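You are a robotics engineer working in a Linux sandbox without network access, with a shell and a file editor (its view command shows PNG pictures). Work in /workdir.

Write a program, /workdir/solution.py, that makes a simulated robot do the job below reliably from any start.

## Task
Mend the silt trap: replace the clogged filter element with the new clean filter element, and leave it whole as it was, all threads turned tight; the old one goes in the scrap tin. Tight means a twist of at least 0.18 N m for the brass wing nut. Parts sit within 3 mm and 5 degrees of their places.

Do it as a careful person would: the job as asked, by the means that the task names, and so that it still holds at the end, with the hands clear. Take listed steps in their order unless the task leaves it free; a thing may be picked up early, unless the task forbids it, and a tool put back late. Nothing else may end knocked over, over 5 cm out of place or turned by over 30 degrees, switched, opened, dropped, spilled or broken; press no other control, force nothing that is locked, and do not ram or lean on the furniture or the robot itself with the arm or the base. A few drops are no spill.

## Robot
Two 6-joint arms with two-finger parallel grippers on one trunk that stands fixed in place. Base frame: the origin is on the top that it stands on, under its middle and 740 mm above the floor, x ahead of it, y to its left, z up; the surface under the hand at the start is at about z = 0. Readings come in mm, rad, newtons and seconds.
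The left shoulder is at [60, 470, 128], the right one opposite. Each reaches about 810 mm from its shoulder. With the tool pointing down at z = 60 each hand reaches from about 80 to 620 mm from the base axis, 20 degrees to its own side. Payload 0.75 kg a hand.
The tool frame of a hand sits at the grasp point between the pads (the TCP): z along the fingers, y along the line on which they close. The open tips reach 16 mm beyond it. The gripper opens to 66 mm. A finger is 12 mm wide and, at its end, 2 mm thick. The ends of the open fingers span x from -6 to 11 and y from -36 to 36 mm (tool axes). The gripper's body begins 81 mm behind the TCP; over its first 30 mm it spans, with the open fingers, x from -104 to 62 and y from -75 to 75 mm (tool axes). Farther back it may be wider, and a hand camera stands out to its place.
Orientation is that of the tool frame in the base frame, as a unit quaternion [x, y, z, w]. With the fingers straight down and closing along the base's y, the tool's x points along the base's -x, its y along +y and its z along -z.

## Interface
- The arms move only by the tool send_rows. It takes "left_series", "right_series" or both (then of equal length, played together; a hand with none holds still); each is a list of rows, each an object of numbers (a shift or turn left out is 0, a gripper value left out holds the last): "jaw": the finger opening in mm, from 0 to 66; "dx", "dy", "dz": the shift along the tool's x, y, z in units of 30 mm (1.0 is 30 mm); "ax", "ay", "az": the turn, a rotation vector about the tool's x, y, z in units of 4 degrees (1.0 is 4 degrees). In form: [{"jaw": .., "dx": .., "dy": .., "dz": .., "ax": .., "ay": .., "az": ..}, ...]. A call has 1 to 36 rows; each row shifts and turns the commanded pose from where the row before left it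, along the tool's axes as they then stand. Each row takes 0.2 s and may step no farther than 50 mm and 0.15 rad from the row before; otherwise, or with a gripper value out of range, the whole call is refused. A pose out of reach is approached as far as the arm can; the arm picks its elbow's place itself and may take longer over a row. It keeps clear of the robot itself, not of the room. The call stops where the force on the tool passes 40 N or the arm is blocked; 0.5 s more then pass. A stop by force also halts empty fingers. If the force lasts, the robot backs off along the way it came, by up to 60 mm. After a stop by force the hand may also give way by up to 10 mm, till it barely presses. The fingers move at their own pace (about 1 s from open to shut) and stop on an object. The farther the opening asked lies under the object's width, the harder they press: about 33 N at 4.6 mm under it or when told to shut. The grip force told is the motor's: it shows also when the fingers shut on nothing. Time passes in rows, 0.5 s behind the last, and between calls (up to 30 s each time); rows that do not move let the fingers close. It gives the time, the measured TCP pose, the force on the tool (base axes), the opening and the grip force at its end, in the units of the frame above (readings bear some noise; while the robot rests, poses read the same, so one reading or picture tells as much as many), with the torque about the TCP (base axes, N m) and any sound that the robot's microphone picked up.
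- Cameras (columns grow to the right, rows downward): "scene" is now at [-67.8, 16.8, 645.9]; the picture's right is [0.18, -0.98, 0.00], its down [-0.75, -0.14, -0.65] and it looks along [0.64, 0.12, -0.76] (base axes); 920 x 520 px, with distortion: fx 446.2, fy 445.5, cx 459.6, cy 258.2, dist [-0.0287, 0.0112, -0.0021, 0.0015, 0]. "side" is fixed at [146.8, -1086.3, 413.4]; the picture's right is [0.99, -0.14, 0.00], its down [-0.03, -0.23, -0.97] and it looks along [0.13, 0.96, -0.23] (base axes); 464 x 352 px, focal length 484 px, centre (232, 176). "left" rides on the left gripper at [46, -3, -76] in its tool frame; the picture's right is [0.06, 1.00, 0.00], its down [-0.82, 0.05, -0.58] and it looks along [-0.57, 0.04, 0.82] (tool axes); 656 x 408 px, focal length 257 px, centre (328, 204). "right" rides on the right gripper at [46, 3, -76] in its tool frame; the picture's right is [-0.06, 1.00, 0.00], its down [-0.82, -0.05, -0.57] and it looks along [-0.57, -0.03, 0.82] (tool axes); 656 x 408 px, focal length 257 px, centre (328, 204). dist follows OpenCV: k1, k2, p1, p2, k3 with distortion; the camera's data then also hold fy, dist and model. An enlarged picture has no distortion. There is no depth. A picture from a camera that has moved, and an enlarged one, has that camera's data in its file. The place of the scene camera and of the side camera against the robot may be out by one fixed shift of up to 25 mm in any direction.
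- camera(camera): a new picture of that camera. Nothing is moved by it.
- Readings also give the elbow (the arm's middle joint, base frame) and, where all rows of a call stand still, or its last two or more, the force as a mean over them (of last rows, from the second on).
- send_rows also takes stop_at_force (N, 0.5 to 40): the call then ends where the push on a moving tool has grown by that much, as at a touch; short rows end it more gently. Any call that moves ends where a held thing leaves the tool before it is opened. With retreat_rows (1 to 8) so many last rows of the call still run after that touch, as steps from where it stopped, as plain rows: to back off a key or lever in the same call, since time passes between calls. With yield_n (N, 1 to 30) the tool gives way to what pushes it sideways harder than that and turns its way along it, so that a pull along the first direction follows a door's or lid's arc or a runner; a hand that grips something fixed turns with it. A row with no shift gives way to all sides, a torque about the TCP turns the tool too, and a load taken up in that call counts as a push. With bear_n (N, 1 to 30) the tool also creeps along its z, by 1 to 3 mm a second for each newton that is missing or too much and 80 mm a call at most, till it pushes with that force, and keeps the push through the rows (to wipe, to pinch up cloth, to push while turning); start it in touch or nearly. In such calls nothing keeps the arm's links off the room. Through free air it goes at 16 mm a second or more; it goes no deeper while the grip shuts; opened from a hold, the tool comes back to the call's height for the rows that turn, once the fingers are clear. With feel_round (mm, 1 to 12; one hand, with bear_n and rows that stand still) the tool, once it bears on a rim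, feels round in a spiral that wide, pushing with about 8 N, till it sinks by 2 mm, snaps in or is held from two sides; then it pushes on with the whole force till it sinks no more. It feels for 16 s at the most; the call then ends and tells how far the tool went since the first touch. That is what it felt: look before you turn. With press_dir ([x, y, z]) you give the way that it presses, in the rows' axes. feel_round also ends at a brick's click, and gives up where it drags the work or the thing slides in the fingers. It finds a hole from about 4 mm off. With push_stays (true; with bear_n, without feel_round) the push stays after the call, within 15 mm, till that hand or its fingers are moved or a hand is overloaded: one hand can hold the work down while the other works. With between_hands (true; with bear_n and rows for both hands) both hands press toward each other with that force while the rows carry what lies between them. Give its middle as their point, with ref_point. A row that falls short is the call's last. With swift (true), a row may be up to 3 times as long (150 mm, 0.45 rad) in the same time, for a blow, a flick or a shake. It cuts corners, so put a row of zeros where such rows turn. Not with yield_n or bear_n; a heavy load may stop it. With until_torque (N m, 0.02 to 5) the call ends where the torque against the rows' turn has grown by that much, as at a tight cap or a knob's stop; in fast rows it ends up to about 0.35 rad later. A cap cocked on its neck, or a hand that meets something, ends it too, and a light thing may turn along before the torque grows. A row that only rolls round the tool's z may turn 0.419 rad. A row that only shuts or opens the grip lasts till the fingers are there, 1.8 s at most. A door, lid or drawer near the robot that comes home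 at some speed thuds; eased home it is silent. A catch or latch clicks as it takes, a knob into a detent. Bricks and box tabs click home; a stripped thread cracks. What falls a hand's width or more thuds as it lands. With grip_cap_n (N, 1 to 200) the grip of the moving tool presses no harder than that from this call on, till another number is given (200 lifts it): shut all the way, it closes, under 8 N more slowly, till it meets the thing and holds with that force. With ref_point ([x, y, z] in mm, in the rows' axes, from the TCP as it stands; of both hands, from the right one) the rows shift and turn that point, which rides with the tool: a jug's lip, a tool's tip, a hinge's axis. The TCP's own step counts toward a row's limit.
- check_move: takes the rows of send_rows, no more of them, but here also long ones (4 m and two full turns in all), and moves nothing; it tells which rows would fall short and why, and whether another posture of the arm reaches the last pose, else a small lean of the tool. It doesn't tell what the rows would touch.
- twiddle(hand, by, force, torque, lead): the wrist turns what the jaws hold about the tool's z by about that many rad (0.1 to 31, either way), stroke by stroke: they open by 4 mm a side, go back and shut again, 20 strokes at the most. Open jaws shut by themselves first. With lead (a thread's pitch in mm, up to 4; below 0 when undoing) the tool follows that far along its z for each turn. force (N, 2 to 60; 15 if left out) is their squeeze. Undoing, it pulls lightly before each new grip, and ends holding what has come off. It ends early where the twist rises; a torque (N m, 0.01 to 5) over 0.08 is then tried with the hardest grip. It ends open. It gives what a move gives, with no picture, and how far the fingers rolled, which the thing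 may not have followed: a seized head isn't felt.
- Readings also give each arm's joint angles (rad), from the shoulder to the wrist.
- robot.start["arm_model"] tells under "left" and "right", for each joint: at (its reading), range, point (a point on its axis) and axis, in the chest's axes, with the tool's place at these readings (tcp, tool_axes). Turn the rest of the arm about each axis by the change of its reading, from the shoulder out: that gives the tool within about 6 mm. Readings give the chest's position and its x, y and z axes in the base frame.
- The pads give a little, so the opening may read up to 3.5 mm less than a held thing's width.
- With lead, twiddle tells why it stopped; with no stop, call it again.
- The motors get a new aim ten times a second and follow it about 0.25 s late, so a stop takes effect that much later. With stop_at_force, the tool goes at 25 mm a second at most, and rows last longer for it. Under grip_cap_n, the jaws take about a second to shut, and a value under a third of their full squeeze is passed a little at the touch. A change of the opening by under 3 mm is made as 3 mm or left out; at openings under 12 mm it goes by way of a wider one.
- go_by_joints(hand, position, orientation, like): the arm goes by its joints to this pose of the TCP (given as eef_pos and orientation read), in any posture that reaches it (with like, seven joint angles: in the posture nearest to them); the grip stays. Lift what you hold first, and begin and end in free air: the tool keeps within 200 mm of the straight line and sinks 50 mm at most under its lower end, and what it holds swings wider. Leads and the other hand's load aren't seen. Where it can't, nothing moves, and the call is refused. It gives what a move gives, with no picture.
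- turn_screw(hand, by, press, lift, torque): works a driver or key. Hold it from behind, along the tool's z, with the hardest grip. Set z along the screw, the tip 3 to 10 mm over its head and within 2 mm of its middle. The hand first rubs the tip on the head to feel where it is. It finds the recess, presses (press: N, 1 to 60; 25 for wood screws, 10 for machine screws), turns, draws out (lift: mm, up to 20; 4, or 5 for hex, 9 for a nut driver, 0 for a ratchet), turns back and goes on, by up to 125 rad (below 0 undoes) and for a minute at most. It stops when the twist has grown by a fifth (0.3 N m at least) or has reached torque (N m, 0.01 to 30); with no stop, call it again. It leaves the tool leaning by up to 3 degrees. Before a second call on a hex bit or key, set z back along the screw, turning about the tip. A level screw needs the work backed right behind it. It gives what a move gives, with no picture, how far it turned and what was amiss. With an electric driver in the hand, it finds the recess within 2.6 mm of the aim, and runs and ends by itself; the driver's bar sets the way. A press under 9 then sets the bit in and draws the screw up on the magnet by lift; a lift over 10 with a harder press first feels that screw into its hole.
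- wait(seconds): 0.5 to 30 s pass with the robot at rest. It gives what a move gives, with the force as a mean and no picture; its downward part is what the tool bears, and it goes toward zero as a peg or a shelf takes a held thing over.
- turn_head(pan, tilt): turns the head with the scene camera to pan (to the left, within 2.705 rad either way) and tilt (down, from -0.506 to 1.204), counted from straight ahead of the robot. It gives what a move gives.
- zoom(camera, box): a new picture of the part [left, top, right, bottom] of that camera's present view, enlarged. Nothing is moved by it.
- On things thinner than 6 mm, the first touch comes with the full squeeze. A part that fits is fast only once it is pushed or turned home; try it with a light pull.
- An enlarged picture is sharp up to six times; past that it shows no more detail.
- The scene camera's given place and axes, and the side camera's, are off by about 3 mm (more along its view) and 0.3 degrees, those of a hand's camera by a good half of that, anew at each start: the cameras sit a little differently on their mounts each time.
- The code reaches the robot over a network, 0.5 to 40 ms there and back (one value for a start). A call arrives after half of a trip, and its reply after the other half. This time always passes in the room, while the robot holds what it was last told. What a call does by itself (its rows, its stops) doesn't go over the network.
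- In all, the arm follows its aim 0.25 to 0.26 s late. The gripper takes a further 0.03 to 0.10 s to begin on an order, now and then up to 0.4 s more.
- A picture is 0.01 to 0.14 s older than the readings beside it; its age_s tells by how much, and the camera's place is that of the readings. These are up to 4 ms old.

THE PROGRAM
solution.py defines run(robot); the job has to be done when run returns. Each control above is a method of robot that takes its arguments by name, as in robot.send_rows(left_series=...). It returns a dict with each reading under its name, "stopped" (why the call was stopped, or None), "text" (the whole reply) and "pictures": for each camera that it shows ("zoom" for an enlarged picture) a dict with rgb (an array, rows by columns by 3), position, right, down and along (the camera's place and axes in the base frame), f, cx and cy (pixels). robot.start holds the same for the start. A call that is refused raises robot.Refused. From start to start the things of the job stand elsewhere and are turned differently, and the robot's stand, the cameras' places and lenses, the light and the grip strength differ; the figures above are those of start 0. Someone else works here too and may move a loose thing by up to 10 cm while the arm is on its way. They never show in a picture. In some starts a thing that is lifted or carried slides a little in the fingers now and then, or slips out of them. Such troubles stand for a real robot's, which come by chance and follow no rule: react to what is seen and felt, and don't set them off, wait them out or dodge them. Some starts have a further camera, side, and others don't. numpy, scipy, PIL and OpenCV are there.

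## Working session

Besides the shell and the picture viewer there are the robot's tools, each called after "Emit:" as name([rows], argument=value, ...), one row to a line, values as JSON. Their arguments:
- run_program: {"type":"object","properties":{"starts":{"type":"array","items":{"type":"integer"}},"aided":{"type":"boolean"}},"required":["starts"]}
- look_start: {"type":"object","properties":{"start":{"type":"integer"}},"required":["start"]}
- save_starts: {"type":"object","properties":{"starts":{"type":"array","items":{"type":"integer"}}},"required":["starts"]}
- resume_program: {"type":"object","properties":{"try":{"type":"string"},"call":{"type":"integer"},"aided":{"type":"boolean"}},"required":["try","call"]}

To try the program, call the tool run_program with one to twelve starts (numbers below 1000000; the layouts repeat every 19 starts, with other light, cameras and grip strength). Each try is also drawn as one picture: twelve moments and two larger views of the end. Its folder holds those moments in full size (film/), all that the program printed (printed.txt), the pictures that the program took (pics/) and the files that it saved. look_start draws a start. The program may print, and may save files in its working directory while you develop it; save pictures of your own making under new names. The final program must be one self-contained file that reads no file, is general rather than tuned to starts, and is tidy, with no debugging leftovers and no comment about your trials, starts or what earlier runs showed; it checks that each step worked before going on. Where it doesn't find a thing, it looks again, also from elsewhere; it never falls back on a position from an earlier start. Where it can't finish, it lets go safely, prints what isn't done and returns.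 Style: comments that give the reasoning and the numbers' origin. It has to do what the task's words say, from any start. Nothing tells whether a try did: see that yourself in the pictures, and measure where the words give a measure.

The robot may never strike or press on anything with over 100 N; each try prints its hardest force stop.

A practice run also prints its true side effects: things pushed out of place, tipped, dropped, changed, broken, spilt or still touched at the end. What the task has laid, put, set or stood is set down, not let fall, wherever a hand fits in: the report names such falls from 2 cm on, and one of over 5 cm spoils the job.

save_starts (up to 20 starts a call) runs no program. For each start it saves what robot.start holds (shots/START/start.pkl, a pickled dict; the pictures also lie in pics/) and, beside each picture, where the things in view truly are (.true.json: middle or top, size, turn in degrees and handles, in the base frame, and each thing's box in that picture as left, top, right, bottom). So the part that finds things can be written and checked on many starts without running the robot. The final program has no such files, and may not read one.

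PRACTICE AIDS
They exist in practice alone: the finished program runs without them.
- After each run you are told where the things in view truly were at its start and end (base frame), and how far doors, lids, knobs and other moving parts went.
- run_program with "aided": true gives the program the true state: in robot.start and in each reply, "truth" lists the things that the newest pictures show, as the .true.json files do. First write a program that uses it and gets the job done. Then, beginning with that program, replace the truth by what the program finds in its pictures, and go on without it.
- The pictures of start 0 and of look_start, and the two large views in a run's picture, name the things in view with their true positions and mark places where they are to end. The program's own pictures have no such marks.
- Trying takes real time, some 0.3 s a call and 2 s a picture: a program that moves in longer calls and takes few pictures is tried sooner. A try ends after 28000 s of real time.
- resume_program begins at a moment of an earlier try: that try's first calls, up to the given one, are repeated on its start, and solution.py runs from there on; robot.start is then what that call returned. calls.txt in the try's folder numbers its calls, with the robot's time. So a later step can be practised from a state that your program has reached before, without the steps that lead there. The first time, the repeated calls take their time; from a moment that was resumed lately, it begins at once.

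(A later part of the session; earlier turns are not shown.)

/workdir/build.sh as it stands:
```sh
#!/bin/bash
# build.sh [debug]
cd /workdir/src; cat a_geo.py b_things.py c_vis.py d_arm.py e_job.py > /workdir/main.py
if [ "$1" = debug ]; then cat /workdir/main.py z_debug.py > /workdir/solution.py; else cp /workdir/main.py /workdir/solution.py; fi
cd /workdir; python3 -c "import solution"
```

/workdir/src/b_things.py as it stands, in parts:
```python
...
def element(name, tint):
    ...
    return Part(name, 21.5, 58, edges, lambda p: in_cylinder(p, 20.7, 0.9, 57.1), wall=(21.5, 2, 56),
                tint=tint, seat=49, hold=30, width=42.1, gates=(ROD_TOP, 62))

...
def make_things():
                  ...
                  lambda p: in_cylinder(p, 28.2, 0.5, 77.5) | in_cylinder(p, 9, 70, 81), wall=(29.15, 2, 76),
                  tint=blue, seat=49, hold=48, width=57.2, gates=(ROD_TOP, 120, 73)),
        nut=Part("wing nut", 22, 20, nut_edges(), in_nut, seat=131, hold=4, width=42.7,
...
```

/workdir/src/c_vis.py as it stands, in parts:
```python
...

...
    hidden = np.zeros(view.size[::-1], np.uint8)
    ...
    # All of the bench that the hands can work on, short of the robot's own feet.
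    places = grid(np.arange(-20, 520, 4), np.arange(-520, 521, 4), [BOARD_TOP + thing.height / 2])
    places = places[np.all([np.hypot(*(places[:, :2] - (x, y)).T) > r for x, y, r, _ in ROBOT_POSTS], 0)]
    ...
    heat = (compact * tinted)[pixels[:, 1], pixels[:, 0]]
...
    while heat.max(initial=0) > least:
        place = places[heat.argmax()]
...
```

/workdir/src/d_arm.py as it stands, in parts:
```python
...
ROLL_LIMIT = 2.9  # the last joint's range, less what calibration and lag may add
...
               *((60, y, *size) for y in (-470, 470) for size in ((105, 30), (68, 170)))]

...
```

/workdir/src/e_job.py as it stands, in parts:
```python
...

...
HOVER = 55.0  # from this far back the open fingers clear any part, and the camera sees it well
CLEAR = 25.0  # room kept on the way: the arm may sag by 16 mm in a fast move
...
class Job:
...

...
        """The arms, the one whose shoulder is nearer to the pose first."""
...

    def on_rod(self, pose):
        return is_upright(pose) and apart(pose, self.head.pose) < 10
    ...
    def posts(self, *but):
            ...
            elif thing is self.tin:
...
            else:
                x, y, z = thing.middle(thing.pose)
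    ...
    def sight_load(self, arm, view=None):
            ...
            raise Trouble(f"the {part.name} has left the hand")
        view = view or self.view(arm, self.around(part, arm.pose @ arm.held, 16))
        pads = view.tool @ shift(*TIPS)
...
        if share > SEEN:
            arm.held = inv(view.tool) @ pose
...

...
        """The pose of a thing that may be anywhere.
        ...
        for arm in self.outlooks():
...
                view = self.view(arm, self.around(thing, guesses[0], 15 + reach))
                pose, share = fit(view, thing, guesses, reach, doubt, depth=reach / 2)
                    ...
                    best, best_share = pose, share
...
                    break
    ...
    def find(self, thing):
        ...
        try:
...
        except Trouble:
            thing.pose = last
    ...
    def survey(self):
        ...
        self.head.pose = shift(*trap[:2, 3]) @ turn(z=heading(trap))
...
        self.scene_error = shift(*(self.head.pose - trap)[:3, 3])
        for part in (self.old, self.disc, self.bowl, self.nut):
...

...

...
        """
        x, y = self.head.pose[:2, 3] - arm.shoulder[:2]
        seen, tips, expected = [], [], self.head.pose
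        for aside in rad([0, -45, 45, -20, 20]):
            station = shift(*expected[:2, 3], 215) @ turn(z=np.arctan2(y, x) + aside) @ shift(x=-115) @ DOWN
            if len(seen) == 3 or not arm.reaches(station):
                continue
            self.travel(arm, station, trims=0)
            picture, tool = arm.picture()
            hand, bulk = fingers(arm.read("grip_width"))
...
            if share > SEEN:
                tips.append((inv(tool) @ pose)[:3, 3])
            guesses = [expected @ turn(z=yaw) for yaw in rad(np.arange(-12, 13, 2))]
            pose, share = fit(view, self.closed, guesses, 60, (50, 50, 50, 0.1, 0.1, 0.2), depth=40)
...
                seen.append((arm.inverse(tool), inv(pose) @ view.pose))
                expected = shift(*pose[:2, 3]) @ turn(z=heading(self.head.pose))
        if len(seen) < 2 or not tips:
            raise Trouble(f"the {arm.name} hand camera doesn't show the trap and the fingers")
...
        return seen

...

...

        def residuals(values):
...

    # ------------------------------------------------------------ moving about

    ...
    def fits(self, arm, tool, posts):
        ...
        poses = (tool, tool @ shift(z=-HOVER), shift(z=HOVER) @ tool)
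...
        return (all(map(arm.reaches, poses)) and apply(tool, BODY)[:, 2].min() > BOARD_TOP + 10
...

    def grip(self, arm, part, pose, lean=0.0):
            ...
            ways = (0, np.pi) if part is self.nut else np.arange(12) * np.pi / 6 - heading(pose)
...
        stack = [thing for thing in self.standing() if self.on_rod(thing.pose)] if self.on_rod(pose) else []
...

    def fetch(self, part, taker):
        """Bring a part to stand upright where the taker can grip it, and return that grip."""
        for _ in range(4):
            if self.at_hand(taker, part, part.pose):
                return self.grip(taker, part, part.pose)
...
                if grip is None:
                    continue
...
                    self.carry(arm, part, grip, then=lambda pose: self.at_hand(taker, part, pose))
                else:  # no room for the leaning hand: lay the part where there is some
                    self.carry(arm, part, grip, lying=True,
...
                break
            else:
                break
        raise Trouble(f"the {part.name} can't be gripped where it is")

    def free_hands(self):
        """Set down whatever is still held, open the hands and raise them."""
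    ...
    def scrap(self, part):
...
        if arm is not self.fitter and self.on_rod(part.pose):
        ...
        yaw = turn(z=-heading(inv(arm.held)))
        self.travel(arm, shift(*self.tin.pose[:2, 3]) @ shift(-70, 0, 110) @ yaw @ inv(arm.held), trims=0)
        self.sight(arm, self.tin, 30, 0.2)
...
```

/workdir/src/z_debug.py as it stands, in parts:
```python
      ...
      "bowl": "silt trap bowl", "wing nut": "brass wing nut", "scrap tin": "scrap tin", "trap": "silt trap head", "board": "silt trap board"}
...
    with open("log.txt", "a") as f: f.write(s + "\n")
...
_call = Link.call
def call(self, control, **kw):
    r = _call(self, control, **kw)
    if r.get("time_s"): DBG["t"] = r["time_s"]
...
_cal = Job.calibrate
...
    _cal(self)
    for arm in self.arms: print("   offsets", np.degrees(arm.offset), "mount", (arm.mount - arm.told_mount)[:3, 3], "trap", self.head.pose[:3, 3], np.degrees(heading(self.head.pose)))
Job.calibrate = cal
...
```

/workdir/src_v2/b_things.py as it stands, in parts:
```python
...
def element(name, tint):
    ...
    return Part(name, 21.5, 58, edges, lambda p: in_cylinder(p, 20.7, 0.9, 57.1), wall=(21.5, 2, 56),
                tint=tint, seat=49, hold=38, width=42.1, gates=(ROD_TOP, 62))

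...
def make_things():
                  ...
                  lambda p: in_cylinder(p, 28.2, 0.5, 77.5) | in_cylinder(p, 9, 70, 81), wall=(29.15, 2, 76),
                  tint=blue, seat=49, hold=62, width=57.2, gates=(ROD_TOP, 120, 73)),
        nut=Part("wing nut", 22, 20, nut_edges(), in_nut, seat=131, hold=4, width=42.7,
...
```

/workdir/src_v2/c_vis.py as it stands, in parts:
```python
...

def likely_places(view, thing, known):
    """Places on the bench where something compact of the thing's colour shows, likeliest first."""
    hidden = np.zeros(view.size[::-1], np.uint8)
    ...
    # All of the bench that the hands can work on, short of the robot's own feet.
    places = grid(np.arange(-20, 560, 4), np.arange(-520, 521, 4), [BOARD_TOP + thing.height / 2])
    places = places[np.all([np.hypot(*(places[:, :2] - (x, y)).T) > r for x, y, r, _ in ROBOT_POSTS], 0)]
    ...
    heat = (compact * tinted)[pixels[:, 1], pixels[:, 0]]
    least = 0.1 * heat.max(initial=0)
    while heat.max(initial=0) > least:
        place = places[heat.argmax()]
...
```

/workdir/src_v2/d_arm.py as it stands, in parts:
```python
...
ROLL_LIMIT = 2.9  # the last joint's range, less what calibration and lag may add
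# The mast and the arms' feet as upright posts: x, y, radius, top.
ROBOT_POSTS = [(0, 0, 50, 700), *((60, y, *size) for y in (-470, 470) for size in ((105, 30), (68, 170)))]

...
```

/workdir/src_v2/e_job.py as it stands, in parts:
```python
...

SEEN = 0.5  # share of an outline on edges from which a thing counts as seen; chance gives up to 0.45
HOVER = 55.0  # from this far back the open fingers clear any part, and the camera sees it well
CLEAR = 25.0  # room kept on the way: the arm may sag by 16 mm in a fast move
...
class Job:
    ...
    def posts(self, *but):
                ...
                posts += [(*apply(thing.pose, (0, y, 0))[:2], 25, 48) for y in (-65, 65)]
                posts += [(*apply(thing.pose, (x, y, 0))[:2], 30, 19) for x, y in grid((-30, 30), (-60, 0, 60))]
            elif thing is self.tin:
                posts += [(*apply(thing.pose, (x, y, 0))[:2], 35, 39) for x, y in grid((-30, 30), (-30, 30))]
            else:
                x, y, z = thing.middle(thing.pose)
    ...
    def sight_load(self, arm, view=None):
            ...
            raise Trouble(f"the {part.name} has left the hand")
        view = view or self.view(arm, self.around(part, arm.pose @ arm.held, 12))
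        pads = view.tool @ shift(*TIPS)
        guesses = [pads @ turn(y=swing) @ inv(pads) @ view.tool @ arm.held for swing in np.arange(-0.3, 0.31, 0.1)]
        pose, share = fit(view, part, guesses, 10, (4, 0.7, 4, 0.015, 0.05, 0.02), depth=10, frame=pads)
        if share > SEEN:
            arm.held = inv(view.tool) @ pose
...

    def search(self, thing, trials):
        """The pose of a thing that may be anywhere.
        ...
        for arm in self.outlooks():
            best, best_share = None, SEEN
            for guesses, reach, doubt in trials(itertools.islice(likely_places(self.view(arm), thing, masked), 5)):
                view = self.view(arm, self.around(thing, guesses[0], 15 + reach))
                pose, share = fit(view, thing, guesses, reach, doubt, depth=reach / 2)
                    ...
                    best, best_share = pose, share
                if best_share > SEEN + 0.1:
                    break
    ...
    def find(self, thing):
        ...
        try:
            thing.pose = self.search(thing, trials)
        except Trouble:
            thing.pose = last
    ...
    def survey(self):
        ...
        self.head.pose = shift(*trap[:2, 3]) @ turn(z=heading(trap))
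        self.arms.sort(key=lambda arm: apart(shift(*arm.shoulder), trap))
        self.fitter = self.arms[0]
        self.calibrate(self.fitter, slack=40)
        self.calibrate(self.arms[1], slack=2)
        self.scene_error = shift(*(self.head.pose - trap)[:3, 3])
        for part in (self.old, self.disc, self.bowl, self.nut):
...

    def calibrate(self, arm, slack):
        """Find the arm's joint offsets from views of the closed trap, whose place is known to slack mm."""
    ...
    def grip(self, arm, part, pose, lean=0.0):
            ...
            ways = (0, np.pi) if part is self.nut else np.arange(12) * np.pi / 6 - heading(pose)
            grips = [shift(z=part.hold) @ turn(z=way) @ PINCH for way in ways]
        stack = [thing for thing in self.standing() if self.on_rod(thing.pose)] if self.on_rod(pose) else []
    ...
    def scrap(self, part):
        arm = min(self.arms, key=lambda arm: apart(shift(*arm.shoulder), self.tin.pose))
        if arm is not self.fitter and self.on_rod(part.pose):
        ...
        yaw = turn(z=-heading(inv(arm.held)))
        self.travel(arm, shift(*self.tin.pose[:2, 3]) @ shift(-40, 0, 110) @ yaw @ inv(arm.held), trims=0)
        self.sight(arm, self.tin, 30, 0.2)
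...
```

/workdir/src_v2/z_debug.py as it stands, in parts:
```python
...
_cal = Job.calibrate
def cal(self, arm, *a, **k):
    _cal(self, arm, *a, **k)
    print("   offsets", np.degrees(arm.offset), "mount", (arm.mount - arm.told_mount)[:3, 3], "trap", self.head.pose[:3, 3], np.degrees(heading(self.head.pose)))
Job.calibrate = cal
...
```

```bash
cd /workdir; cat > /tmp/e1.py <<'EOF'
from dev.ed import sub
# --- things
sub('b_things.py', "hold=38, width=42.1", "hold=30, width=42.1")
sub('b_things.py', "hold=62, width=57.2", "hold=48, width=57.2")
# --- posts
sub('d_arm.py', """# The mast and the arms' feet as upright posts: x, y, radius, top.
ROBOT_POSTS = [(0, 0, 50, 700), *((60, y, *size) for y in (-470, 470) for size in ((105, 30), (68, 170)))]""",
"""# The mast, its foot and the arms' feet as upright posts: x, y, radius, top.
ROBOT_POSTS = [(-5, 0, 28, 700), (0, 0, 52, 30),
               *((60, y, *size) for y in (-470, 470) for size in ((105, 30), (68, 170)))]""")
sub('e_job.py', """                posts += [(*apply(thing.pose, (x, y, 0))[:2], 30, 19) for x, y in grid((-30, 30), (-60, 0, 60))]
""", "")
sub('e_job.py', """                posts += [(*apply(thing.pose, (x, y, 0))[:2], 35, 39) for x, y in grid((-30, 30), (-30, 30))]
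""", """                posts += [(x, y, 3, z) for x, y, z in apply(thing.pose, rectangle(-58, 58, -58, 58, 30, 15)[:, :3])]
""")
# --- thresholds
sub('e_job.py', """SEEN = 0.5  # share of an outline on edges from which a thing counts as seen; chance gives up to 0.45
""", """# The share of an outline that has to lie on edges. The thing itself gives 0.5 to 0.95. Clutter
# gives up to 0.4 at one place, and a little more at the best of many.
SEEN, FOUND = 0.45, 0.5
""")
sub('e_job.py', """        guesses = [pads @ turn(y=swing) @ inv(pads) @ view.tool @ arm.held for swing in np.arange(-0.3, 0.31, 0.1)]
        pose, share = fit(view, part, guesses, 10, (4, 0.7, 4, 0.015, 0.05, 0.02), depth=10, frame=pads)
""", """        guesses = [pads @ turn(y=swing) @ shift(z=slide) @ inv(pads) @ view.tool @ arm.held
                   for slide, swing in grid((0, 8, 16), np.linspace(-0.2, 0.2, 5))]
        pose, share = fit(view, part, guesses, 8, (4, 0.7, 4, 0.015, 0.05, 0.02), depth=6, frame=pads)
""")
sub('e_job.py', "self.around(part, arm.pose @ arm.held, 12))", "self.around(part, arm.pose @ arm.held, 16))")
# --- search
sub('c_vis.py', '''def likely_places(view, thing, known):
    """Places on the bench where something compact of the thing's colour shows, likeliest first."""''',
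'''def likely_places(view, thing, known, near):
    """Places where something compact of the thing's colour shows, the clear and near ones first."""''')
sub('c_vis.py', "np.arange(-20, 560, 4)", "np.arange(-20, 520, 4)")
sub('c_vis.py', """    least = 0.1 * heat.max(initial=0)
""", """    if near is not None:
        heat /= 1 + (np.linalg.norm(places - near, axis=1) / 100) ** 2
    least = 0.05 * heat.max(initial=0)
""")
sub('e_job.py', "def search(self, thing, trials):", "def search(self, thing, trials, near=None):")
sub('e_job.py', """            best, best_share = None, SEEN
            for guesses, reach, doubt in trials(itertools.islice(likely_places(self.view(arm), thing, masked), 5)):
""", """            best, best_share = None, FOUND
            places = likely_places(self.view(arm), thing, masked, near)
            for guesses, reach, doubt in trials(itertools.islice(places, 5)):
""")
sub('e_job.py', "if best_share > SEEN + 0.1:", "if best_share > FOUND + 0.1:")
sub('e_job.py', """            thing.pose = self.search(thing, trials)
""", """            thing.pose = self.search(thing, trials, near=None if last is None else thing.middle(last))
""")
# --- joint calibration
s = open('/workdir/src/e_job.py').read()
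a = s.index("    def calibrate(self, arm, slack):"); b = s.index("    # ------------------------------------------------------------ moving about")
s = s[:a] + '''    def observe(self, arm):
        """Look at the closed trap from three sides, and set the camera's mount by the fingertips.

        Returns for each view the joint angles and the camera's pose in the trap's frame.
        """
        x, y = self.head.pose[:2, 3] - arm.shoulder[:2]
        seen, tips, expected = [], [], self.head.pose
        for aside in rad([0, -45, 45, -20, 20]):
            station = shift(*expected[:2, 3], 215) @ turn(z=np.arctan2(y, x) + aside) @ shift(x=-115) @ DOWN
            if len(seen) == 3 or not arm.reaches(station):
                continue
            self.travel(arm, station, trims=0)
            picture, tool = arm.picture()
            hand, bulk = fingers(arm.read("grip_width"))
            view = View(picture, tool @ arm.mount, [(hand, bulk, tool)])
            pose, share = fit(view, hand, [tool], 6, (5, 5, 5, 1e-5, 1e-5, 1e-5), depth=8, frame=tool)
            if share > SEEN:
                tips.append((inv(tool) @ pose)[:3, 3])
            guesses = [expected @ turn(z=yaw) for yaw in rad(np.arange(-12, 13, 2))]
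            pose, share = fit(view, self.closed, guesses, 60, (50, 50, 50, 0.1, 0.1, 0.2), depth=40)
            if share > FOUND:
                seen.append((arm.inverse(tool), inv(pose) @ view.pose))
                expected = shift(*pose[:2, 3]) @ turn(z=heading(self.head.pose))
        if len(seen) < 2 or not tips:
            raise Trouble(f"the {arm.name} hand camera doesn't show the trap and the fingers")
        arm.mount = shift(*-np.median(tips, 0)) @ arm.mount
        return seen

    def calibrate(self):
        """Find the joint offsets, camera axes and trap pose with which all views of the trap agree."""
        views = [self.observe(arm) for arm in self.arms]
        # The joints are off by more the nearer they are to the hand, a camera's axes by 0.2 degrees.
        doubt = np.r_[np.tile(rad([0.8, 0.6, 0.7, 1.5, 2, 4, 0.2, 0.2, 0.2]), 2), 25, 25, 0.1]
        noise = np.repeat([0.7, rad(0.2)], 3)  # what play and sag leave at the camera

        def unpack(values):
            return values[:18].reshape(2, 9), shift(*values[18:20]) @ self.head.pose @ turn(z=values[20])

        def residuals(values):
            errors, trap = unpack(values)
            misses = [difference(arm.forward(q + error[:6]) @ arm.mount @ turn(*error[6:]), trap @ camera) / noise
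                      for arm, error, seen in zip(self.arms, errors, views) for q, camera in seen]
            return np.r_[np.ravel(misses), values / doubt]

        errors, self.head.pose = unpack(least_squares(residuals, np.zeros(21), x_scale=doubt).x)
        for arm, error in zip(self.arms, errors):
            arm.offset, arm.aim, arm.mount = error[:6], arm.aim + error[:6], arm.mount @ turn(*error[6:])

''' + s[b:]
open('/workdir/src/e_job.py', 'w').write(s)
sub('e_job.py', """        self.arms.sort(key=lambda arm: apart(shift(*arm.shoulder), trap))
        self.fitter = self.arms[0]
        self.calibrate(self.fitter, slack=40)
        self.calibrate(self.arms[1], slack=2)
""", """        self.calibrate()
        self.fitter = self.nearest(self.head.pose)[0]
""")
sub('e_job.py', """    def on_rod(self, pose):""", """    def nearest(self, pose):
        \"\"\"The arms, the one whose shoulder is nearer to the pose first.\"\"\"
        return sorted(self.arms, key=lambda arm: apart(shift(*arm.shoulder), pose))

    def on_rod(self, pose):""")
sub('e_job.py', "arm = min(self.arms, key=lambda arm: apart(shift(*arm.shoulder), self.tin.pose))", "arm = self.nearest(self.tin.pose)[0]")
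sub('e_job.py', "shift(-40, 0, 110)", "shift(-70, 0, 110)")
# --- fits
sub('e_job.py', """        return (all(map(arm.reaches, poses)) and apply(tool, BODY)[:, 2].min() > BOARD_TOP + 10
                and self.room(np.vstack([apply(pose, HAND) for pose in poses]), posts) > 8)
""", """        tips = apply(tool, FINGERS)
        return (all(map(arm.reaches, poses)) and apply(tool, BODY)[:, 2].min() > BOARD_TOP + 10
                and all((tips[:, 2] > self.ground(tips + stray)).all() for stray in grid((-3, 3), (-3, 3), (0,)))
                and self.room(np.vstack([apply(pose, HAND) for pose in poses]), posts) > 6)
""")
sub('e_job.py', """            grips = [shift(z=part.hold) @ turn(z=way) @ PINCH for way in ways]""",
"""            grips = [shift(z=part.hold + 5 * np.sin(lean)) @ turn(z=way) @ turn(y=-lean) @ PINCH for way in ways]""")
s = open('/workdir/src/e_job.py').read()
a = s.index("    def fetch(self, part, taker):"); b = s.index("    def free_hands(self):")
s = s[:a] + '''    def fetch(self, part, taker):
        """Bring a part to stand upright where the taker can grip it, and return that grip."""
        for _ in range(4):
            if self.at_hand(taker, part, part.pose):
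                return self.grip(taker, part, part.pose)
            upright = is_upright(part.pose)
            # A leaning hand reaches farther than an upright one.
            for lean, arm in itertools.product(rad([0, 18, 35]) if upright else (STAND_UP_LEAN, 0), self.nearest(part.pose)):
                grip = self.grip(arm, part, part.pose, lean)
                if grip is None:
                    continue
                if upright or lean:
                    self.carry(arm, part, grip, then=lambda pose: self.at_hand(taker, part, pose))
                else:  # no room for the leaning hand: lay the part where there is some
                    self.carry(arm, part, grip, lying=True,
                               then=lambda pose: self.grip(arm, part, pose, STAND_UP_LEAN) is not None)
                break
            else:
                break
        raise Trouble(f"the {part.name} can't be gripped where it is")

''' + s[b:]
open('/workdir/src/e_job.py', 'w').write(s)
# --- debug
sub('z_debug.py', "_call = Link.call\n", '''import builtins
def print(*a):
    s = " ".join(map(str, a))
    with open("log.txt", "a") as f: f.write(s + "\\n")
    if s.startswith(("Looking", "Giving", "The trap", "END", "Traceback", "FAULT")): builtins.print("[t=%.0f]" % DBG["t"], s)
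_call = Link.call
''')
sub('z_debug.py', '''def cal(self, arm, *a, **k):
    _cal(self, arm, *a, **k)
    print(''', '''def cal(self):
    _cal(self)
    for arm in self.arms: print(''')
EOF
python3 - < /tmp/e1.py && ./build.sh debug && cat > dev/cover.py <<'EOF'
import sys; sys.path.insert(0,'/workdir/dev')
from fake import *
for ty in (30,-20,-70):
    j = job(ty); j.clean.pose = j.resting(j.clean, 300, 250, 0)
    j.fetch(j.clean, j.fitter)
    for p in (j.nut, j.bowl, j.disc): j.carry(j.fitter, p, j.fetch(p, j.fitter))
    print(ty, j.fitter.name, j.log)
EOF
python3 dev/cover.py
```

```text
30 left [('left', [140.0, 110.0, 10.0], 1, 30, True, True), ('left', [120.0, 200.0, 41.0], 1, 0, True, True), ('left', [240.0, 180.0, 15.0], 1, 0, True, True)]
-20 right [('left', [140.0, -20.0, 29.0], 1, 60, True, True), ('right', [120.0, -110.0, 10.0], 1, 30, True, True), ('right', [140.0, -200.0, 41.0], 1, 0, True, True), ('right', [140.0, -300.0, 6.0], 1, 0, True, True)]
-70 right [('left', [140.0, -70.0, 29.0], 1, 60, True, True), ('right', [120.0, -160.0, 10.0], 1, 30, True, True), ('right', [140.0, -250.0, 41.0], 1, 0, True, True), ('right', [390.0, -110.0, 15.0], 1, -30, True, True)]
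```

```bash
cd /workdir; cat > dev/cover2.py <<'EOF'
import sys; sys.path.insert(0,'/workdir/dev')
from fake import *
ty = int(sys.argv[1]); j = job(ty); j.clean.pose = None
rows = {}
for name, yaw, lying in (('disc',0,0), ('nut',0,0), ('nut',1.57,0)):
    p = getattr(j, name); keep = p.pose
    for x in range(540, -21, -20):
        s = ''
        for y in range(500, -501, -20):
            p.pose = j.resting(p, x, y, yaw, lying)
            if j.room(np.array([[x, y, 0.]]), j.posts(p)) < p.radius: s += '#'; continue
            for c, lean in zip('v12', np.radians([0, 18, 35])):
                if any(j.grip(a, p, p.pose, lean) is not None for a in j.arms): s += c; break
            else: s += '.'
        rows.setdefault(x, []).append(s)
    p.pose = keep
for x, r in rows.items(): print('%4d' % x, '  '.join(r))
EOF
time python3 dev/cover2.py -70
```

```text
 540 vvvvvvvvvvvvvvvvvvv1111122211111vvvvvvvvvvvvvvvvvvv  vvvvvvvvvvvvvvvvvvv111222.222111vvvvvvvvvvvvvvvvvvv  vvvvvvvvvvvvvvvvvvv111222.222111vvvvvvvvvvvvvvvvvvv
 520 vvvvvvvvvvvvvvvvvvvv11111211111vvvvvvvvvvvvvvvvvvvv  vvvvvvvvvvvvvvvvvvvv11122222111vvvvvvvvvvvvvvvvvvvv  vvvvvvvvv......................................vvvv
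 500 vvvvvvvvvvvvvvvvvvvvv111222111vvvvvvvvvvvvvvvvvvvvv  vvvvvvvvvvvvvvvvvvvvv111222111vvvvvvvvvvvvvvvvvvvvv  vvvvvvvvv......................................vvvv
 480 vvvvvvvvvvvvvvvvvvvvvv1111111vvvvvvvvvvvvvvvvvvvvvv  vvvvvvv..vvvvvvvvvvvvv1112111vvvvvvvvvvvvvvvvvv..vv  vvvvvvvvvvvvvvvvvvvvvv1112111vvvvvvvvvvvvvvvvvvvvvv
 460 vvvvvvvvvvvvvvvvvvvvvvv11111vvvvvvvvvvvvvvvvvvvvvvv  vvvvvvv..vvvvvvvvvvvvvv11111vvvvvvvvvvvvvvvvvvv..vv  vvvvvvvvvvvvvvvvvvvvvvv11111vvvvvvvvvvvvvvvvvvvvvvv
 440 vvvvvvvvvvvvvvvvvvvvvvvv111vvvvvvvvvvvvvvvvvvvvvvvv  vvvvvvv..vvvvvvvvvvvvvvv111vvvvvvvvvvvvvvvvvvvv..vv  vvvvvvvvvvvvvvvvvvvvvvvv111vvvvvvvvvvvvvvvvvvvvvvvv
 420 vvvvvvvvvvvvvvvvvvvvvvvvv1vvvvvvvvvvvvvvvvvvvvvvvvv  vvvvvvv..vvvvvvvvvvvvvvvv.vvvvvvvvvvvvvvvvvvvvv..vv  vvvvvvvvvvvvvvvvvvvvvvvvv1vvvvvvvvv2.....2vvvvvvvvv
 400 vvvvvvvvvvvvvvvvvvvvvvvvvvvvvvvvvvvvvvvvvvvvvvvvvvv  vvvvvvv..vvvvvvvvvvvvvvvv.vvvvvvvvvv#####vvvvvv..vv  vvvvvvvvvvvvvvvvvvvvvvvvvvv....vvvv.#####.vvvvvvvvv
 380 vvvvvvvvvvvvvvvvvvvvvvvvvvv2222vvvv#######vvvvvvvvv  vvvvvvv..vvvvvvvvvvvvvvv.......222.#######..vvv..vv  vvvvvvvvvvvvvvvvvvvvvvvv22......2.v#######vvvvvvvvv
 360 vvvvvvvvvvvvvvvvvvvvvvvvv2....222vv#######vvvvvvvvv  vvvvvvv..vvvvvvvvvvvvvv.......222.#########.vvv..vv  vvvvvvvvvvvvvvvvvvvvvvvv2........2#########vvvvvvvv
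 340 vvvvvvvvvvvvvvvvvvvvvvvvv22..2222vv##.v.##vvvvvvvvv  vvvvvvv..vvvvvvvvvvvvvv.....##222.###.v.###.vvv..vv  vvvvvvvvvvvvvvvvvvvvvvvv....##....###...###vvvvvvvv
 320 vvvvvvvvvvvvvvvvvvvvvvvv2########.v##vvv##vvvvvvvvv  vvvvvvv..vvvvvvvvvvvvv1.#############.v.###.vvv..vv  vvvvvvvvvvvvvvvvvvvvvvvv#############vvv###vvvvvvvv
 300 vvvvvvvvvvvvvvvvvvvvvvvv##########v##.v.##vvvvvvvvv  vvvvvvv..vvvvvvvvvvvv1..#############.v.###.vvv..vv  vvvvvvvvvvvvvvvvvvvvvvvv#############...###vvvvvvvv
 280 vvvvvvvvvvvvvvvvvvvvvvvv##########v#######vvvvvvvvv  vvvvvvv..vvvvvvvvvvvvv.####################.vvv..vv  vvvvvvvvvvvvvvvvvvvvvvv####################vvvvvvvv
 260 vvvvvvvvvvvvvvvvvvvvvvvv##########v#######vvvvvvvvv  vvvvvvv..vvvvvvvvvvvvv2.##########.#######..vvv..vv  vvvvvvvvvvvvvvvvvvvvvvvv##########v#######vvvvvvvvv
 240 vvvvvvvvvvvvvvvvvvvvvvvv22..##..22vvvvvvvvvvvvvvvvv  vvvvvvv..vvvvvvvvvvvvvv..#.####.#..v#####vvvvvv..vv  vvvvvvvvvvvvvvvvvvvvvvvv.#.####.#.v.#####.vvvvvvvvv
 220 vvvvvvvvvvvvvvvvvvvvvvvvv2......22vvvvvvvvvvvvvvvvv  vvvvvvv..vvvvvvvvvvvvvv2..........2vvvvvvvvvvvv..vv  vvvvvvvvvvvvvvvvvvvvvvvv2.........v......2vvvvvvvvv
 200 2..2vvvvvvvvvvvvvvvvvvvvvv222222vvvvvvvvvvvvvvv...2  ....vvv..vvvvvvvvvvvvvvv....222222vvvvvvvvvvvvv....  .....22vvvvvvvvvvvvvvvvv2........2vvvvvvvvvv22.....
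 180 .##...vvvvvvvvvvvvvvvvvvvvv...2vvvvvvvvvvvv2....##.  ####...2vvvvvvvvvvvvvvvvvvv...2vvvvvvvvvvvv2...####  ####...2v......................................####
 160 ######.vvvvvvvvvvvvvvvvvvvvvvvvvvvvvvvvvvvvv.######  ######.22vvvvvvvvvvvvvvvvvvvvvvvvvvvvvvvvv.2.######  ######.2v....................................######
 140 #######.vvvvvvvvvvvvvvvvvvvvvvvvvvvvvvvvvvv.#######  #######..vvvvvvvvvvvvvvvvvvvvvvvvvvvvvvvvv..#######  #######..vvvvvvvvvvvvvvvvvvvvvvvvvvvvvvvvv..#######
 120 #######..vvvvvvvvvvvvvvvvvvvvvvvvvvvvvvvvv..#######  ########.vvvvvvvvvvvvvvvvvvvvvvvvvvvvvvvvv.########  ########.vvvvvvvvvvvvvvvvvvvvvvvvvvvvvvvvv.########
 100 ########.vvvvvvvvvvvvvvvvvvvvvvvvvvvvvvvvv.########  ########.1vvvvvvvvvvvvvvvvvvvvvvvvvvvvvvv1.########  ########.vvvvvvvvvv1vv.......vv1vvvvvvvvvv.########
  80 ########.vvvvvvvvvvvvvv22222vvvvvvvvvvvvvv.########  ########..vvvvvvvvvvv222222222vvvvvvvvvvv..########  ########.vvvvvvvvvv1v.........v1vvvvvvvvvv.########
  60 ########.vvvvvvvvvvvvv22###22vvvvvvvvvvvvv.########  ########..vvvvvvvvvv2.2#####2.2vvvvvvvvvv..########  ########.vvvvvvvvvv1v..#####..v1vvvvvvvvvv.########
  40 ########.vvvvvvvvvvvv22#####22vvvvvvvvvvvv.########  ########..vvvvvvvvvv..#######..vvvvvvvvvv..########  ########.vvvvvvvvv11v.#######.v11vvvvvvvvv.########
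  20 ########.vvvvvvvvvvv22#######22vvvvvvvvvvv.########  ########.1vvvvvvvvvv..#######..vvvvvvvvvv1.########  ########.vvvvvvvvv11..#######..11vvvvvvvvv.########
   0 #######..vvvvvvvvvvvv2#######2vvvvvvvvvvvv..#######  ########.vvvvvvvvvvv..#######..vvvvvvvvvvv.########  ########.vvvvvvvvv11v.#######.v11vvvvvvvvv.########
 -20 #######.vvvvvvvvvvvvv2#######2vvvvvvvvvvvvv.#######  #######..vvvvvvvvvvv..#######..vvvvvvvvvvv..#######  #######..vvvvvvvvvv1v.#######.v1vvvvvvvvvv..#######
real	0m17.621s
user	0m15.459s
sys	0m1.280s
```

```bash
cd /workdir; cat > /tmp/t.py <<'EOF'
import sys; sys.path.insert(0,'/workdir/dev')
from fake import *
np.set_printoptions(precision=1, suppress=True)
j = job(30); j.clean.pose = j.resting(j.clean, 136, 200, np.radians(170), True)
for a in j.arms:
    g = j.grip(a, j.clean, j.clean.pose, M.STAND_UP_LEAN)
    if g is not None:
        t = j.clean.pose @ g; print(t); P = M.apply(t, M.BODY); print(P[:,2].min(), M.BODY[P[:,2].argmin()], M.apply(t, M.TIPS))
        t = g; P = M.apply(t, M.BODY); print(P[:,2].min(), M.BODY[P[:,2].argmin()], M.apply(t, M.TIPS))
j.fetch(j.clean, j.fitter); print(j.log)
EOF
python3 /tmp/t.py; grep -n "pick\|set_down" runs/021_start11/printed.txt | head; git -C /workdir log --oneline 2>/dev/null | head -3
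```

```text
[('left', [240.0, 180.0, 30.0], 0, 0, True, True), ('left', [140.0, 30.0, 29.0], 1, 120, True, True)]
53:[37 t=89] pick left clean element [-6.  0. 29.]/180
62:[50 t=115] set_down left [269. 190.  30.]/-180
72:[62 t=132] pick left clean element [-6. -0. 34.]/180
82:[77 t=158] set_down left [130.  50.   0.]/-120
118:[207 t=382] pick left wing nut [ 3.  0. 20.]/-0
127:[222 t=405] set_down left [140. 150.   0.]/-0
140:[233 t=428] pick left bowl [ 3. -0. 78.]/-0
150:[248 t=453] set_down left [240. 190.   9.]/0
163:[261 t=474] pick left pressure disc [ 3. -0. 19.]/-0
173:[277 t=498] set_down left [120. 240.   0.]/0
```

```bash
cd /workdir; cat > /tmp/e2.py <<'EOF'
from dev.ed import sub
sub('e_job.py', """        tips = apply(tool, FINGERS)
        return (all(map(arm.reaches, poses)) and apply(tool, BODY)[:, 2].min() > BOARD_TOP + 10
                and all((tips[:, 2] > self.ground(tips + stray)).all() for stray in grid((-3, 3), (-3, 3), (0,)))
                and self.room(np.vstack([apply(pose, HAND) for pose in poses]), posts) > 6)
""", """        # The fingertips may come close to the bench, the rest no closer than 8 mm.
        low = np.vstack([apply(tool, FINGERS), apply(tool, BODY) - (0, 0, 8)]) + grid((-3, 3), (-3, 3), (0,))[:, None]
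        return (all(map(arm.reaches, poses)) and (low[..., 2] > self.ground(low)).all()
                and self.room(np.vstack([apply(pose, HAND) for pose in poses]), posts) > 6)
""")
EOF
python3 - < /tmp/e2.py && ./build.sh debug && python3 /tmp/t.py
```

```text
[[ -0.6   0.2   0.8 130.6]
 [  0.1   1.   -0.1 200.9]
 [ -0.8  -0.   -0.6  27.2]
 [  0.    0.    0.    1. ]]
18.539952270395162 [ 70. -25. -70.] [140.7 199.2  15.1]
29.65401082054973 [-104.   75.  -81.] [ 6.4  0.  24.2]
[('left', [140.0, 40.0, 29.0], 1, 120, True, True)]
```

Emit:
run_program(starts=[2,3,8,15,17,18,19,20,21,22], aided=true)

```text
start 2: the program ran to its end; ended at 619 s after 335 calls; force stops 0; side effects: none; picture: runs/022_start2/film.png
truly, at the start (base frame, mm): clean filter element middle [221.0, 195.0, 38.0], turned -140.0 degrees; silt trap bowl middle [285.0, -70.0, 90.0], turned -90.0 degrees; brass wing nut middle [285.0, -70.0, 141.0], turned -90.0 degrees; scrap tin top [320.0, -260.0, 13.0], turned -90.0 degrees; silt trap head middle [285.0, -70.0, 80.0], turned -90.0 degrees; scrap tin middle [320.0, -260.0, 24.0], turned -90.0 degrees; silt trap board middle [340.0, -50.0, 5.0], turned -90.0 degrees; silt trap leaflet middle [687.0, -23.0, 133.0], turned -94.0 degrees
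truly, at the end (base frame, mm): clean filter element middle [55.0, -122.0, 29.0], turned 148.0 degrees; pressure disc middle [394.0, -105.0, 16.0], turned -90.0 degrees; silt trap bowl middle [144.0, -247.0, 41.0], turned -93.0 degrees; brass wing nut middle [122.0, -158.0, 10.0], turned 91.0 degrees; clogged filter element middle [320.0, -258.0, 42.0], turned -94.0 degrees; scrap tin top [320.0, -260.0, 13.0], turned -90.0 degrees; silt trap head middle [285.0, -70.0, 80.0], turned -90.0 degrees; silt trap board middle [340.0, -50.0, 5.0], turned -90.0 degrees; scrap tin middle [320.0, -260.0, 24.0], turned -90.0 degrees
[t=526] Looking again: the clean element is not where it was.
[t=581] Looking again: the right arm has no clear way.
[t=619] Giving up: the right arm has no clear way. Not done: fit the clean element; fit the pressure disc; fit the bowl; fit the wing nut; tighten the wing nut.
[t=619] END t=619 calls 335 fits 65

start 3: the program ran to its end; ended at 1140 s after 653 calls; force stops 0; side effects: none; picture: runs/022_start3/film.png
truly, at the start (base frame, mm): clean filter element middle [132.0, 67.0, 22.0], turned 80.0 degrees; silt trap bowl middle [285.0, 30.0, 90.0], turned -90.0 degrees; brass wing nut middle [285.0, 30.0, 141.0], turned -90.0 degrees; scrap tin top [320.0, -160.0, 13.0], turned -90.0 degrees; scrap tin middle [320.0, -160.0, 24.0], turned -90.0 degrees; silt trap head middle [285.0, 30.0, 80.0], turned -90.0 degrees; silt trap board middle [340.0, 50.0, 5.0], turned -90.0 degrees; silt trap leaflet middle [702.0, 62.0, 133.0], turned -91.0 degrees; jar of marmalade middle [610.0, -450.0, 170.0], turned 170.0 degrees
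truly, at the end (base frame, mm): clean filter element middle [285.0, 29.0, 78.0], turned -72.0 degrees; silt trap bowl middle [284.0, 29.0, 90.0], turned -92.0 degrees; brass wing nut middle [285.0, 30.0, 141.0], turned 2.0 degrees; clogged filter element middle [320.0, -157.0, 42.0], turned -120.0 degrees; scrap tin top [320.0, -160.0, 13.0], turned -90.0 degrees; jar of marmalade middle [610.0, -450.0, 170.0], turned 170.0 degrees; scrap tin middle [320.0, -160.0, 24.0], turned -90.0 degrees; uncapped honey frame middle [600.0, -695.0, 220.0], turned 0.0 degrees; jar of rosella jam middle [710.0, -450.0, 170.0], turned 170.0 degrees
[t=1140] The trap is mended.
[t=1140] END t=1140 calls 653 fits 106

start 8: the program ran to its end; ended at 1052 s after 585 calls; force stops 0; side effects: none; picture: runs/022_start8/film.png
truly, at the start (base frame, mm): clean filter element middle [214.0, 237.0, 38.0], turned 82.0 degrees; silt trap bowl middle [285.0, -20.0, 90.0], turned -90.0 degrees; brass wing nut middle [285.0, -20.0, 141.0], turned -90.0 degrees; scrap tin top [320.0, -210.0, 13.0], turned -90.0 degrees; silt trap head middle [285.0, -20.0, 80.0], turned -90.0 degrees; scrap tin middle [320.0, -210.0, 24.0], turned -90.0 degrees; silt trap board middle [340.0, 0.0, 5.0], turned -90.0 degrees; silt trap leaflet middle [681.0, 12.0, 133.0], turned -95.0 degrees
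truly, at the end (base frame, mm): clean filter element middle [286.0, -19.0, 78.0], turned -159.0 degrees; silt trap bowl middle [285.0, -20.0, 90.0], turned -90.0 degrees; brass wing nut middle [285.0, -20.0, 141.0], turned 59.0 degrees; clogged filter element middle [319.0, -210.0, 42.0], turned -90.0 degrees; scrap tin top [320.0, -210.0, 13.0], turned -90.0 degrees; scrap tin middle [320.0, -210.0, 24.0], turned -90.0 degrees; jar of marmalade middle [610.0, -500.0, 170.0], turned 170.0 degrees; jar of rosella jam middle [710.0, -500.0, 170.0], turned 170.0 degrees; uncapped honey frame middle [600.0, -745.0, 220.0], turned 0.0 degrees
[t=1052] The trap is mended.
[t=1052] END t=1052 calls 585 fits 98

start 15: the program ran to its end; ended at 1105 s after 621 calls; force stops 0; side effects: none; picture: runs/022_start15/film.png
truly, at the start (base frame, mm): clean filter element middle [146.0, 208.0, 22.0], turned 86.0 degrees; silt trap bowl middle [285.0, 30.0, 90.0], turned -90.0 degrees; brass wing nut middle [285.0, 30.0, 141.0], turned -90.0 degrees; scrap tin top [320.0, -160.0, 13.0], turned -90.0 degrees; silt trap head middle [285.0, 30.0, 80.0], turned -90.0 degrees; scrap tin middle [320.0, -160.0, 24.0], turned -90.0 degrees; silt trap board middle [340.0, 50.0, 5.0], turned -90.0 degrees; silt trap leaflet middle [685.0, 44.0, 133.0], turned -89.0 degrees
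truly, at the end (base frame, mm): clean filter element middle [285.0, 30.0, 78.0], turned 155.0 degrees; silt trap bowl middle [285.0, 31.0, 90.0], turned -100.0 degrees; brass wing nut middle [285.0, 30.0, 141.0], turned 6.0 degrees; clogged filter element middle [319.0, -156.0, 42.0], turned -90.0 degrees; scrap tin top [320.0, -160.0, 13.0], turned -90.0 degrees; jar of marmalade middle [610.0, -450.0, 170.0], turned 170.0 degrees; scrap tin middle [320.0, -160.0, 24.0], turned -90.0 degrees; uncapped honey frame middle [600.0, -695.0, 220.0], turned 0.0 degrees; jar of rosella jam middle [710.0, -450.0, 170.0], turned 170.0 degrees
[t=1104] The trap is mended.
[t=1104] END t=1104 calls 621 fits 102

start 17: the program ran to its end; ended at 1032 s after 590 calls; force stops 0; side effects: none; picture: runs/022_start17/film.png
truly, at the start (base frame, mm): clean filter element middle [291.0, 363.0, 38.0], turned 33.0 degrees; silt trap bowl middle [285.0, 30.0, 90.0], turned -90.0 degrees; brass wing nut middle [285.0, 30.0, 141.0], turned -90.0 degrees; scrap tin top [320.0, -160.0, 13.0], turned -90.0 degrees; silt trap head middle [285.0, 30.0, 80.0], turned -90.0 degrees; scrap tin middle [320.0, -160.0, 24.0], turned -90.0 degrees; silt trap board middle [340.0, 50.0, 5.0], turned -90.0 degrees; silt trap leaflet middle [679.0, 72.0, 133.0], turned -83.0 degrees
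truly, at the end (base frame, mm): clean filter element middle [285.0, 29.0, 78.0], turned 38.0 degrees; silt trap bowl middle [285.0, 29.0, 90.0], turned -90.0 degrees; brass wing nut middle [285.0, 30.0, 141.0], turned 61.0 degrees; clogged filter element middle [321.0, -159.0, 42.0], turned -95.0 degrees; scrap tin top [320.0, -160.0, 13.0], turned -90.0 degrees; jar of marmalade middle [610.0, -450.0, 170.0], turned 170.0 degrees; scrap tin middle [320.0, -160.0, 24.0], turned -90.0 degrees; uncapped honey frame middle [600.0, -695.0, 220.0], turned 0.0 degrees; jar of rosella jam middle [710.0, -450.0, 170.0], turned 170.0 degrees
[t=1032] The trap is mended.
[t=1032] END t=1032 calls 590 fits 105

start 18: the program ran to its end; ended at 568 s after 328 calls; force stops 0; side effects: none; picture: runs/022_start18/film.png
truly, at the start (base frame, mm): clean filter element middle [254.0, 185.0, 38.0], turned -10.0 degrees; silt trap bowl middle [285.0, -70.0, 90.0], turned -90.0 degrees; brass wing nut middle [285.0, -70.0, 141.0], turned -90.0 degrees; scrap tin top [320.0, -260.0, 13.0], turned -90.0 degrees; silt trap head middle [285.0, -70.0, 80.0], turned -90.0 degrees; scrap tin middle [320.0, -260.0, 24.0], turned -90.0 degrees; silt trap board middle [340.0, -50.0, 5.0], turned -90.0 degrees; silt trap leaflet middle [688.0, -34.0, 133.0], turned -93.0 degrees
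truly, at the end (base frame, mm): clean filter element middle [136.0, -71.0, 29.0], turned -13.0 degrees; silt trap bowl middle [285.0, -68.0, 95.0], turned -94.0 degrees; brass wing nut middle [135.0, -169.0, 10.0], turned 90.0 degrees; scrap tin top [320.0, -260.0, 13.0], turned -90.0 degrees; scrap tin middle [320.0, -260.0, 24.0], turned -90.0 degrees; silt trap head middle [285.0, -70.0, 80.0], turned -90.0 degrees; silt trap board middle [340.0, -50.0, 5.0], turned -90.0 degrees; jar of marmalade middle [610.0, -550.0, 170.0], turned 170.0 degrees; silt trap leaflet middle [688.0, -34.0, 133.0], turned -93.0 degrees; jar of rosella jam middle [710.0, -550.0, 170.0], turned 170.0 degrees
[t=391] Looking again: the right arm stopped: stopped in row 13 (right hand): the held thing left the tool; the commanded pose is now the measured one.
[t=434] Looking again: the right arm stopped: stopped in row 10 (right hand): the held thing left the tool; the commanded pose is now the measured one.
[t=568] Giving up: the pressure disc is not to be found. Not done: take off the pressure disc; put the clogged element in the tin; fit the clean element; fit the pressure disc; fit the bowl; fit the wing nut; tighten the wing nut.
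[t=568] END t=568 calls 328 fits 98

start 19: the program ran to its end; ended at 1001 s after 552 calls; force stops 0; side effects: none; picture: runs/022_start19/film.png
truly, at the start (base frame, mm): clean filter element middle [197.0, 343.0, 38.0], turned -175.0 degrees; silt trap bowl middle [285.0, 30.0, 90.0], turned -90.0 degrees; brass wing nut middle [285.0, 30.0, 141.0], turned -90.0 degrees; scrap tin top [320.0, -160.0, 13.0], turned -90.0 degrees; silt trap head middle [285.0, 30.0, 80.0], turned -90.0 degrees; scrap tin middle [320.0, -160.0, 24.0], turned -90.0 degrees; silt trap board middle [340.0, 50.0, 5.0], turned -90.0 degrees; silt trap leaflet middle [680.0, 80.0, 133.0], turned -85.0 degrees
truly, at the end (base frame, mm): clean filter element middle [286.0, 29.0, 78.0], turned -165.0 degrees; silt trap bowl middle [285.0, 29.0, 90.0], turned -90.0 degrees; brass wing nut middle [285.0, 30.0, 141.0], turned 61.0 degrees; clogged filter element middle [322.0, -159.0, 42.0], turned 150.0 degrees; scrap tin top [320.0, -160.0, 13.0], turned -90.0 degrees; jar of marmalade middle [610.0, -450.0, 170.0], turned 170.0 degrees; scrap tin middle [320.0, -160.0, 24.0], turned -90.0 degrees; uncapped honey frame middle [600.0, -695.0, 220.0], turned 0.0 degrees; jar of rosella jam middle [710.0, -450.0, 170.0], turned 170.0 degrees
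[t=1001] The trap is mended.
[t=1001] END t=1001 calls 552 fits 97

start 20: the program ran to its end; ended at 1047 s after 592 calls; force stops 0; side effects: none; picture: runs/022_start20/film.png
truly, at the start (base frame, mm): clean filter element middle [250.0, 259.0, 38.0], turned 78.0 degrees; silt trap bowl middle [285.0, 30.0, 90.0], turned -90.0 degrees; brass wing nut middle [285.0, 30.0, 141.0], turned -90.0 degrees; scrap tin top [320.0, -160.0, 13.0], turned -90.0 degrees; scrap tin middle [320.0, -160.0, 24.0], turned -90.0 degrees; silt trap head middle [285.0, 30.0, 80.0], turned -90.0 degrees; silt trap board middle [340.0, 50.0, 5.0], turned -90.0 degrees; jar of marmalade middle [610.0, -450.0, 170.0], turned 170.0 degrees; silt trap leaflet middle [686.0, 95.0, 133.0], turned -92.0 degrees
truly, at the end (base frame, mm): clean filter element middle [285.0, 30.0, 78.0], turned 78.0 degrees; silt trap bowl middle [286.0, 29.0, 90.0], turned -84.0 degrees; brass wing nut middle [285.0, 30.0, 141.0], turned 59.0 degrees; clogged filter element middle [320.0, -160.0, 42.0], turned 35.0 degrees; scrap tin top [320.0, -160.0, 13.0], turned -90.0 degrees; jar of marmalade middle [610.0, -450.0, 170.0], turned 170.0 degrees; scrap tin middle [320.0, -160.0, 24.0], turned -90.0 degrees; uncapped honey frame middle [600.0, -695.0, 220.0], turned 0.0 degrees; jar of rosella jam middle [710.0, -450.0, 170.0], turned 170.0 degrees
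[t=313] Looking again: the left arm stopped: stopped in row 6 (left hand): the held thing left the tool; the commanded pose is now the measured one.
[t=1047] The trap is mended.
[t=1047] END t=1047 calls 592 fits 103

start 21: the program ran to its end; ended at 1046 s after 589 calls; force stops 0; side effects: none; picture: runs/022_start21/film.png
truly, at the start (base frame, mm): clean filter element middle [221.0, 195.0, 38.0], turned -140.0 degrees; silt trap bowl middle [285.0, -70.0, 90.0], turned -90.0 degrees; brass wing nut middle [285.0, -70.0, 141.0], turned -90.0 degrees; scrap tin top [320.0, -260.0, 13.0], turned -90.0 degrees; silt trap head middle [285.0, -70.0, 80.0], turned -90.0 degrees; silt trap board middle [340.0, -50.0, 5.0], turned -90.0 degrees; scrap tin middle [320.0, -260.0, 24.0], turned -90.0 degrees
truly, at the end (base frame, mm): clean filter element middle [286.0, -69.0, 78.0], turned -15.0 degrees; silt trap bowl middle [286.0, -69.0, 90.0], turned -90.0 degrees; brass wing nut middle [285.0, -70.0, 141.0], turned 64.0 degrees; clogged filter element middle [321.0, -259.0, 42.0], turned -90.0 degrees; scrap tin top [320.0, -260.0, 13.0], turned -90.0 degrees; scrap tin middle [320.0, -260.0, 24.0], turned -90.0 degrees; jar of marmalade middle [610.0, -550.0, 170.0], turned 170.0 degrees; jar of rosella jam middle [710.0, -550.0, 170.0], turned 170.0 degrees; silt trap head middle [285.0, -70.0, 80.0], turned -90.0 degrees
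[t=715] Looking again: the wing nut is not where it was.
[t=1046] The trap is mended.
[t=1046] END t=1046 calls 589 fits 105

start 22: the program ran to its end; ended at 1081 s after 610 calls; force stops 0; side effects: none; picture: runs/022_start22/film.png
truly, at the start (base frame, mm): clean filter element middle [132.0, 67.0, 22.0], turned 80.0 degrees; silt trap bowl middle [285.0, 30.0, 90.0], turned -90.0 degrees; brass wing nut middle [285.0, 30.0, 141.0], turned -90.0 degrees; scrap tin top [320.0, -160.0, 13.0], turned -90.0 degrees; scrap tin middle [320.0, -160.0, 24.0], turned -90.0 degrees; silt trap head middle [285.0, 30.0, 80.0], turned -90.0 degrees; silt trap board middle [340.0, 50.0, 5.0], turned -90.0 degrees
truly, at the end (base frame, mm): clean filter element middle [286.0, 29.0, 78.0], turned -70.0 degrees; silt trap bowl middle [285.0, 30.0, 90.0], turned -90.0 degrees; brass wing nut middle [285.0, 30.0, 141.0], turned 65.0 degrees; clogged filter element middle [320.0, -160.0, 42.0], turned -90.0 degrees; scrap tin top [320.0, -160.0, 13.0], turned -90.0 degrees; jar of marmalade middle [610.0, -450.0, 170.0], turned 170.0 degrees; scrap tin middle [320.0, -160.0, 24.0], turned -90.0 degrees; uncapped honey frame middle [600.0, -695.0, 220.0], turned 0.0 degrees; jar of rosella jam middle [710.0, -450.0, 170.0], turned 170.0 degrees
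[t=1081] The trap is mended.
[t=1081] END t=1081 calls 610 fits 105
```

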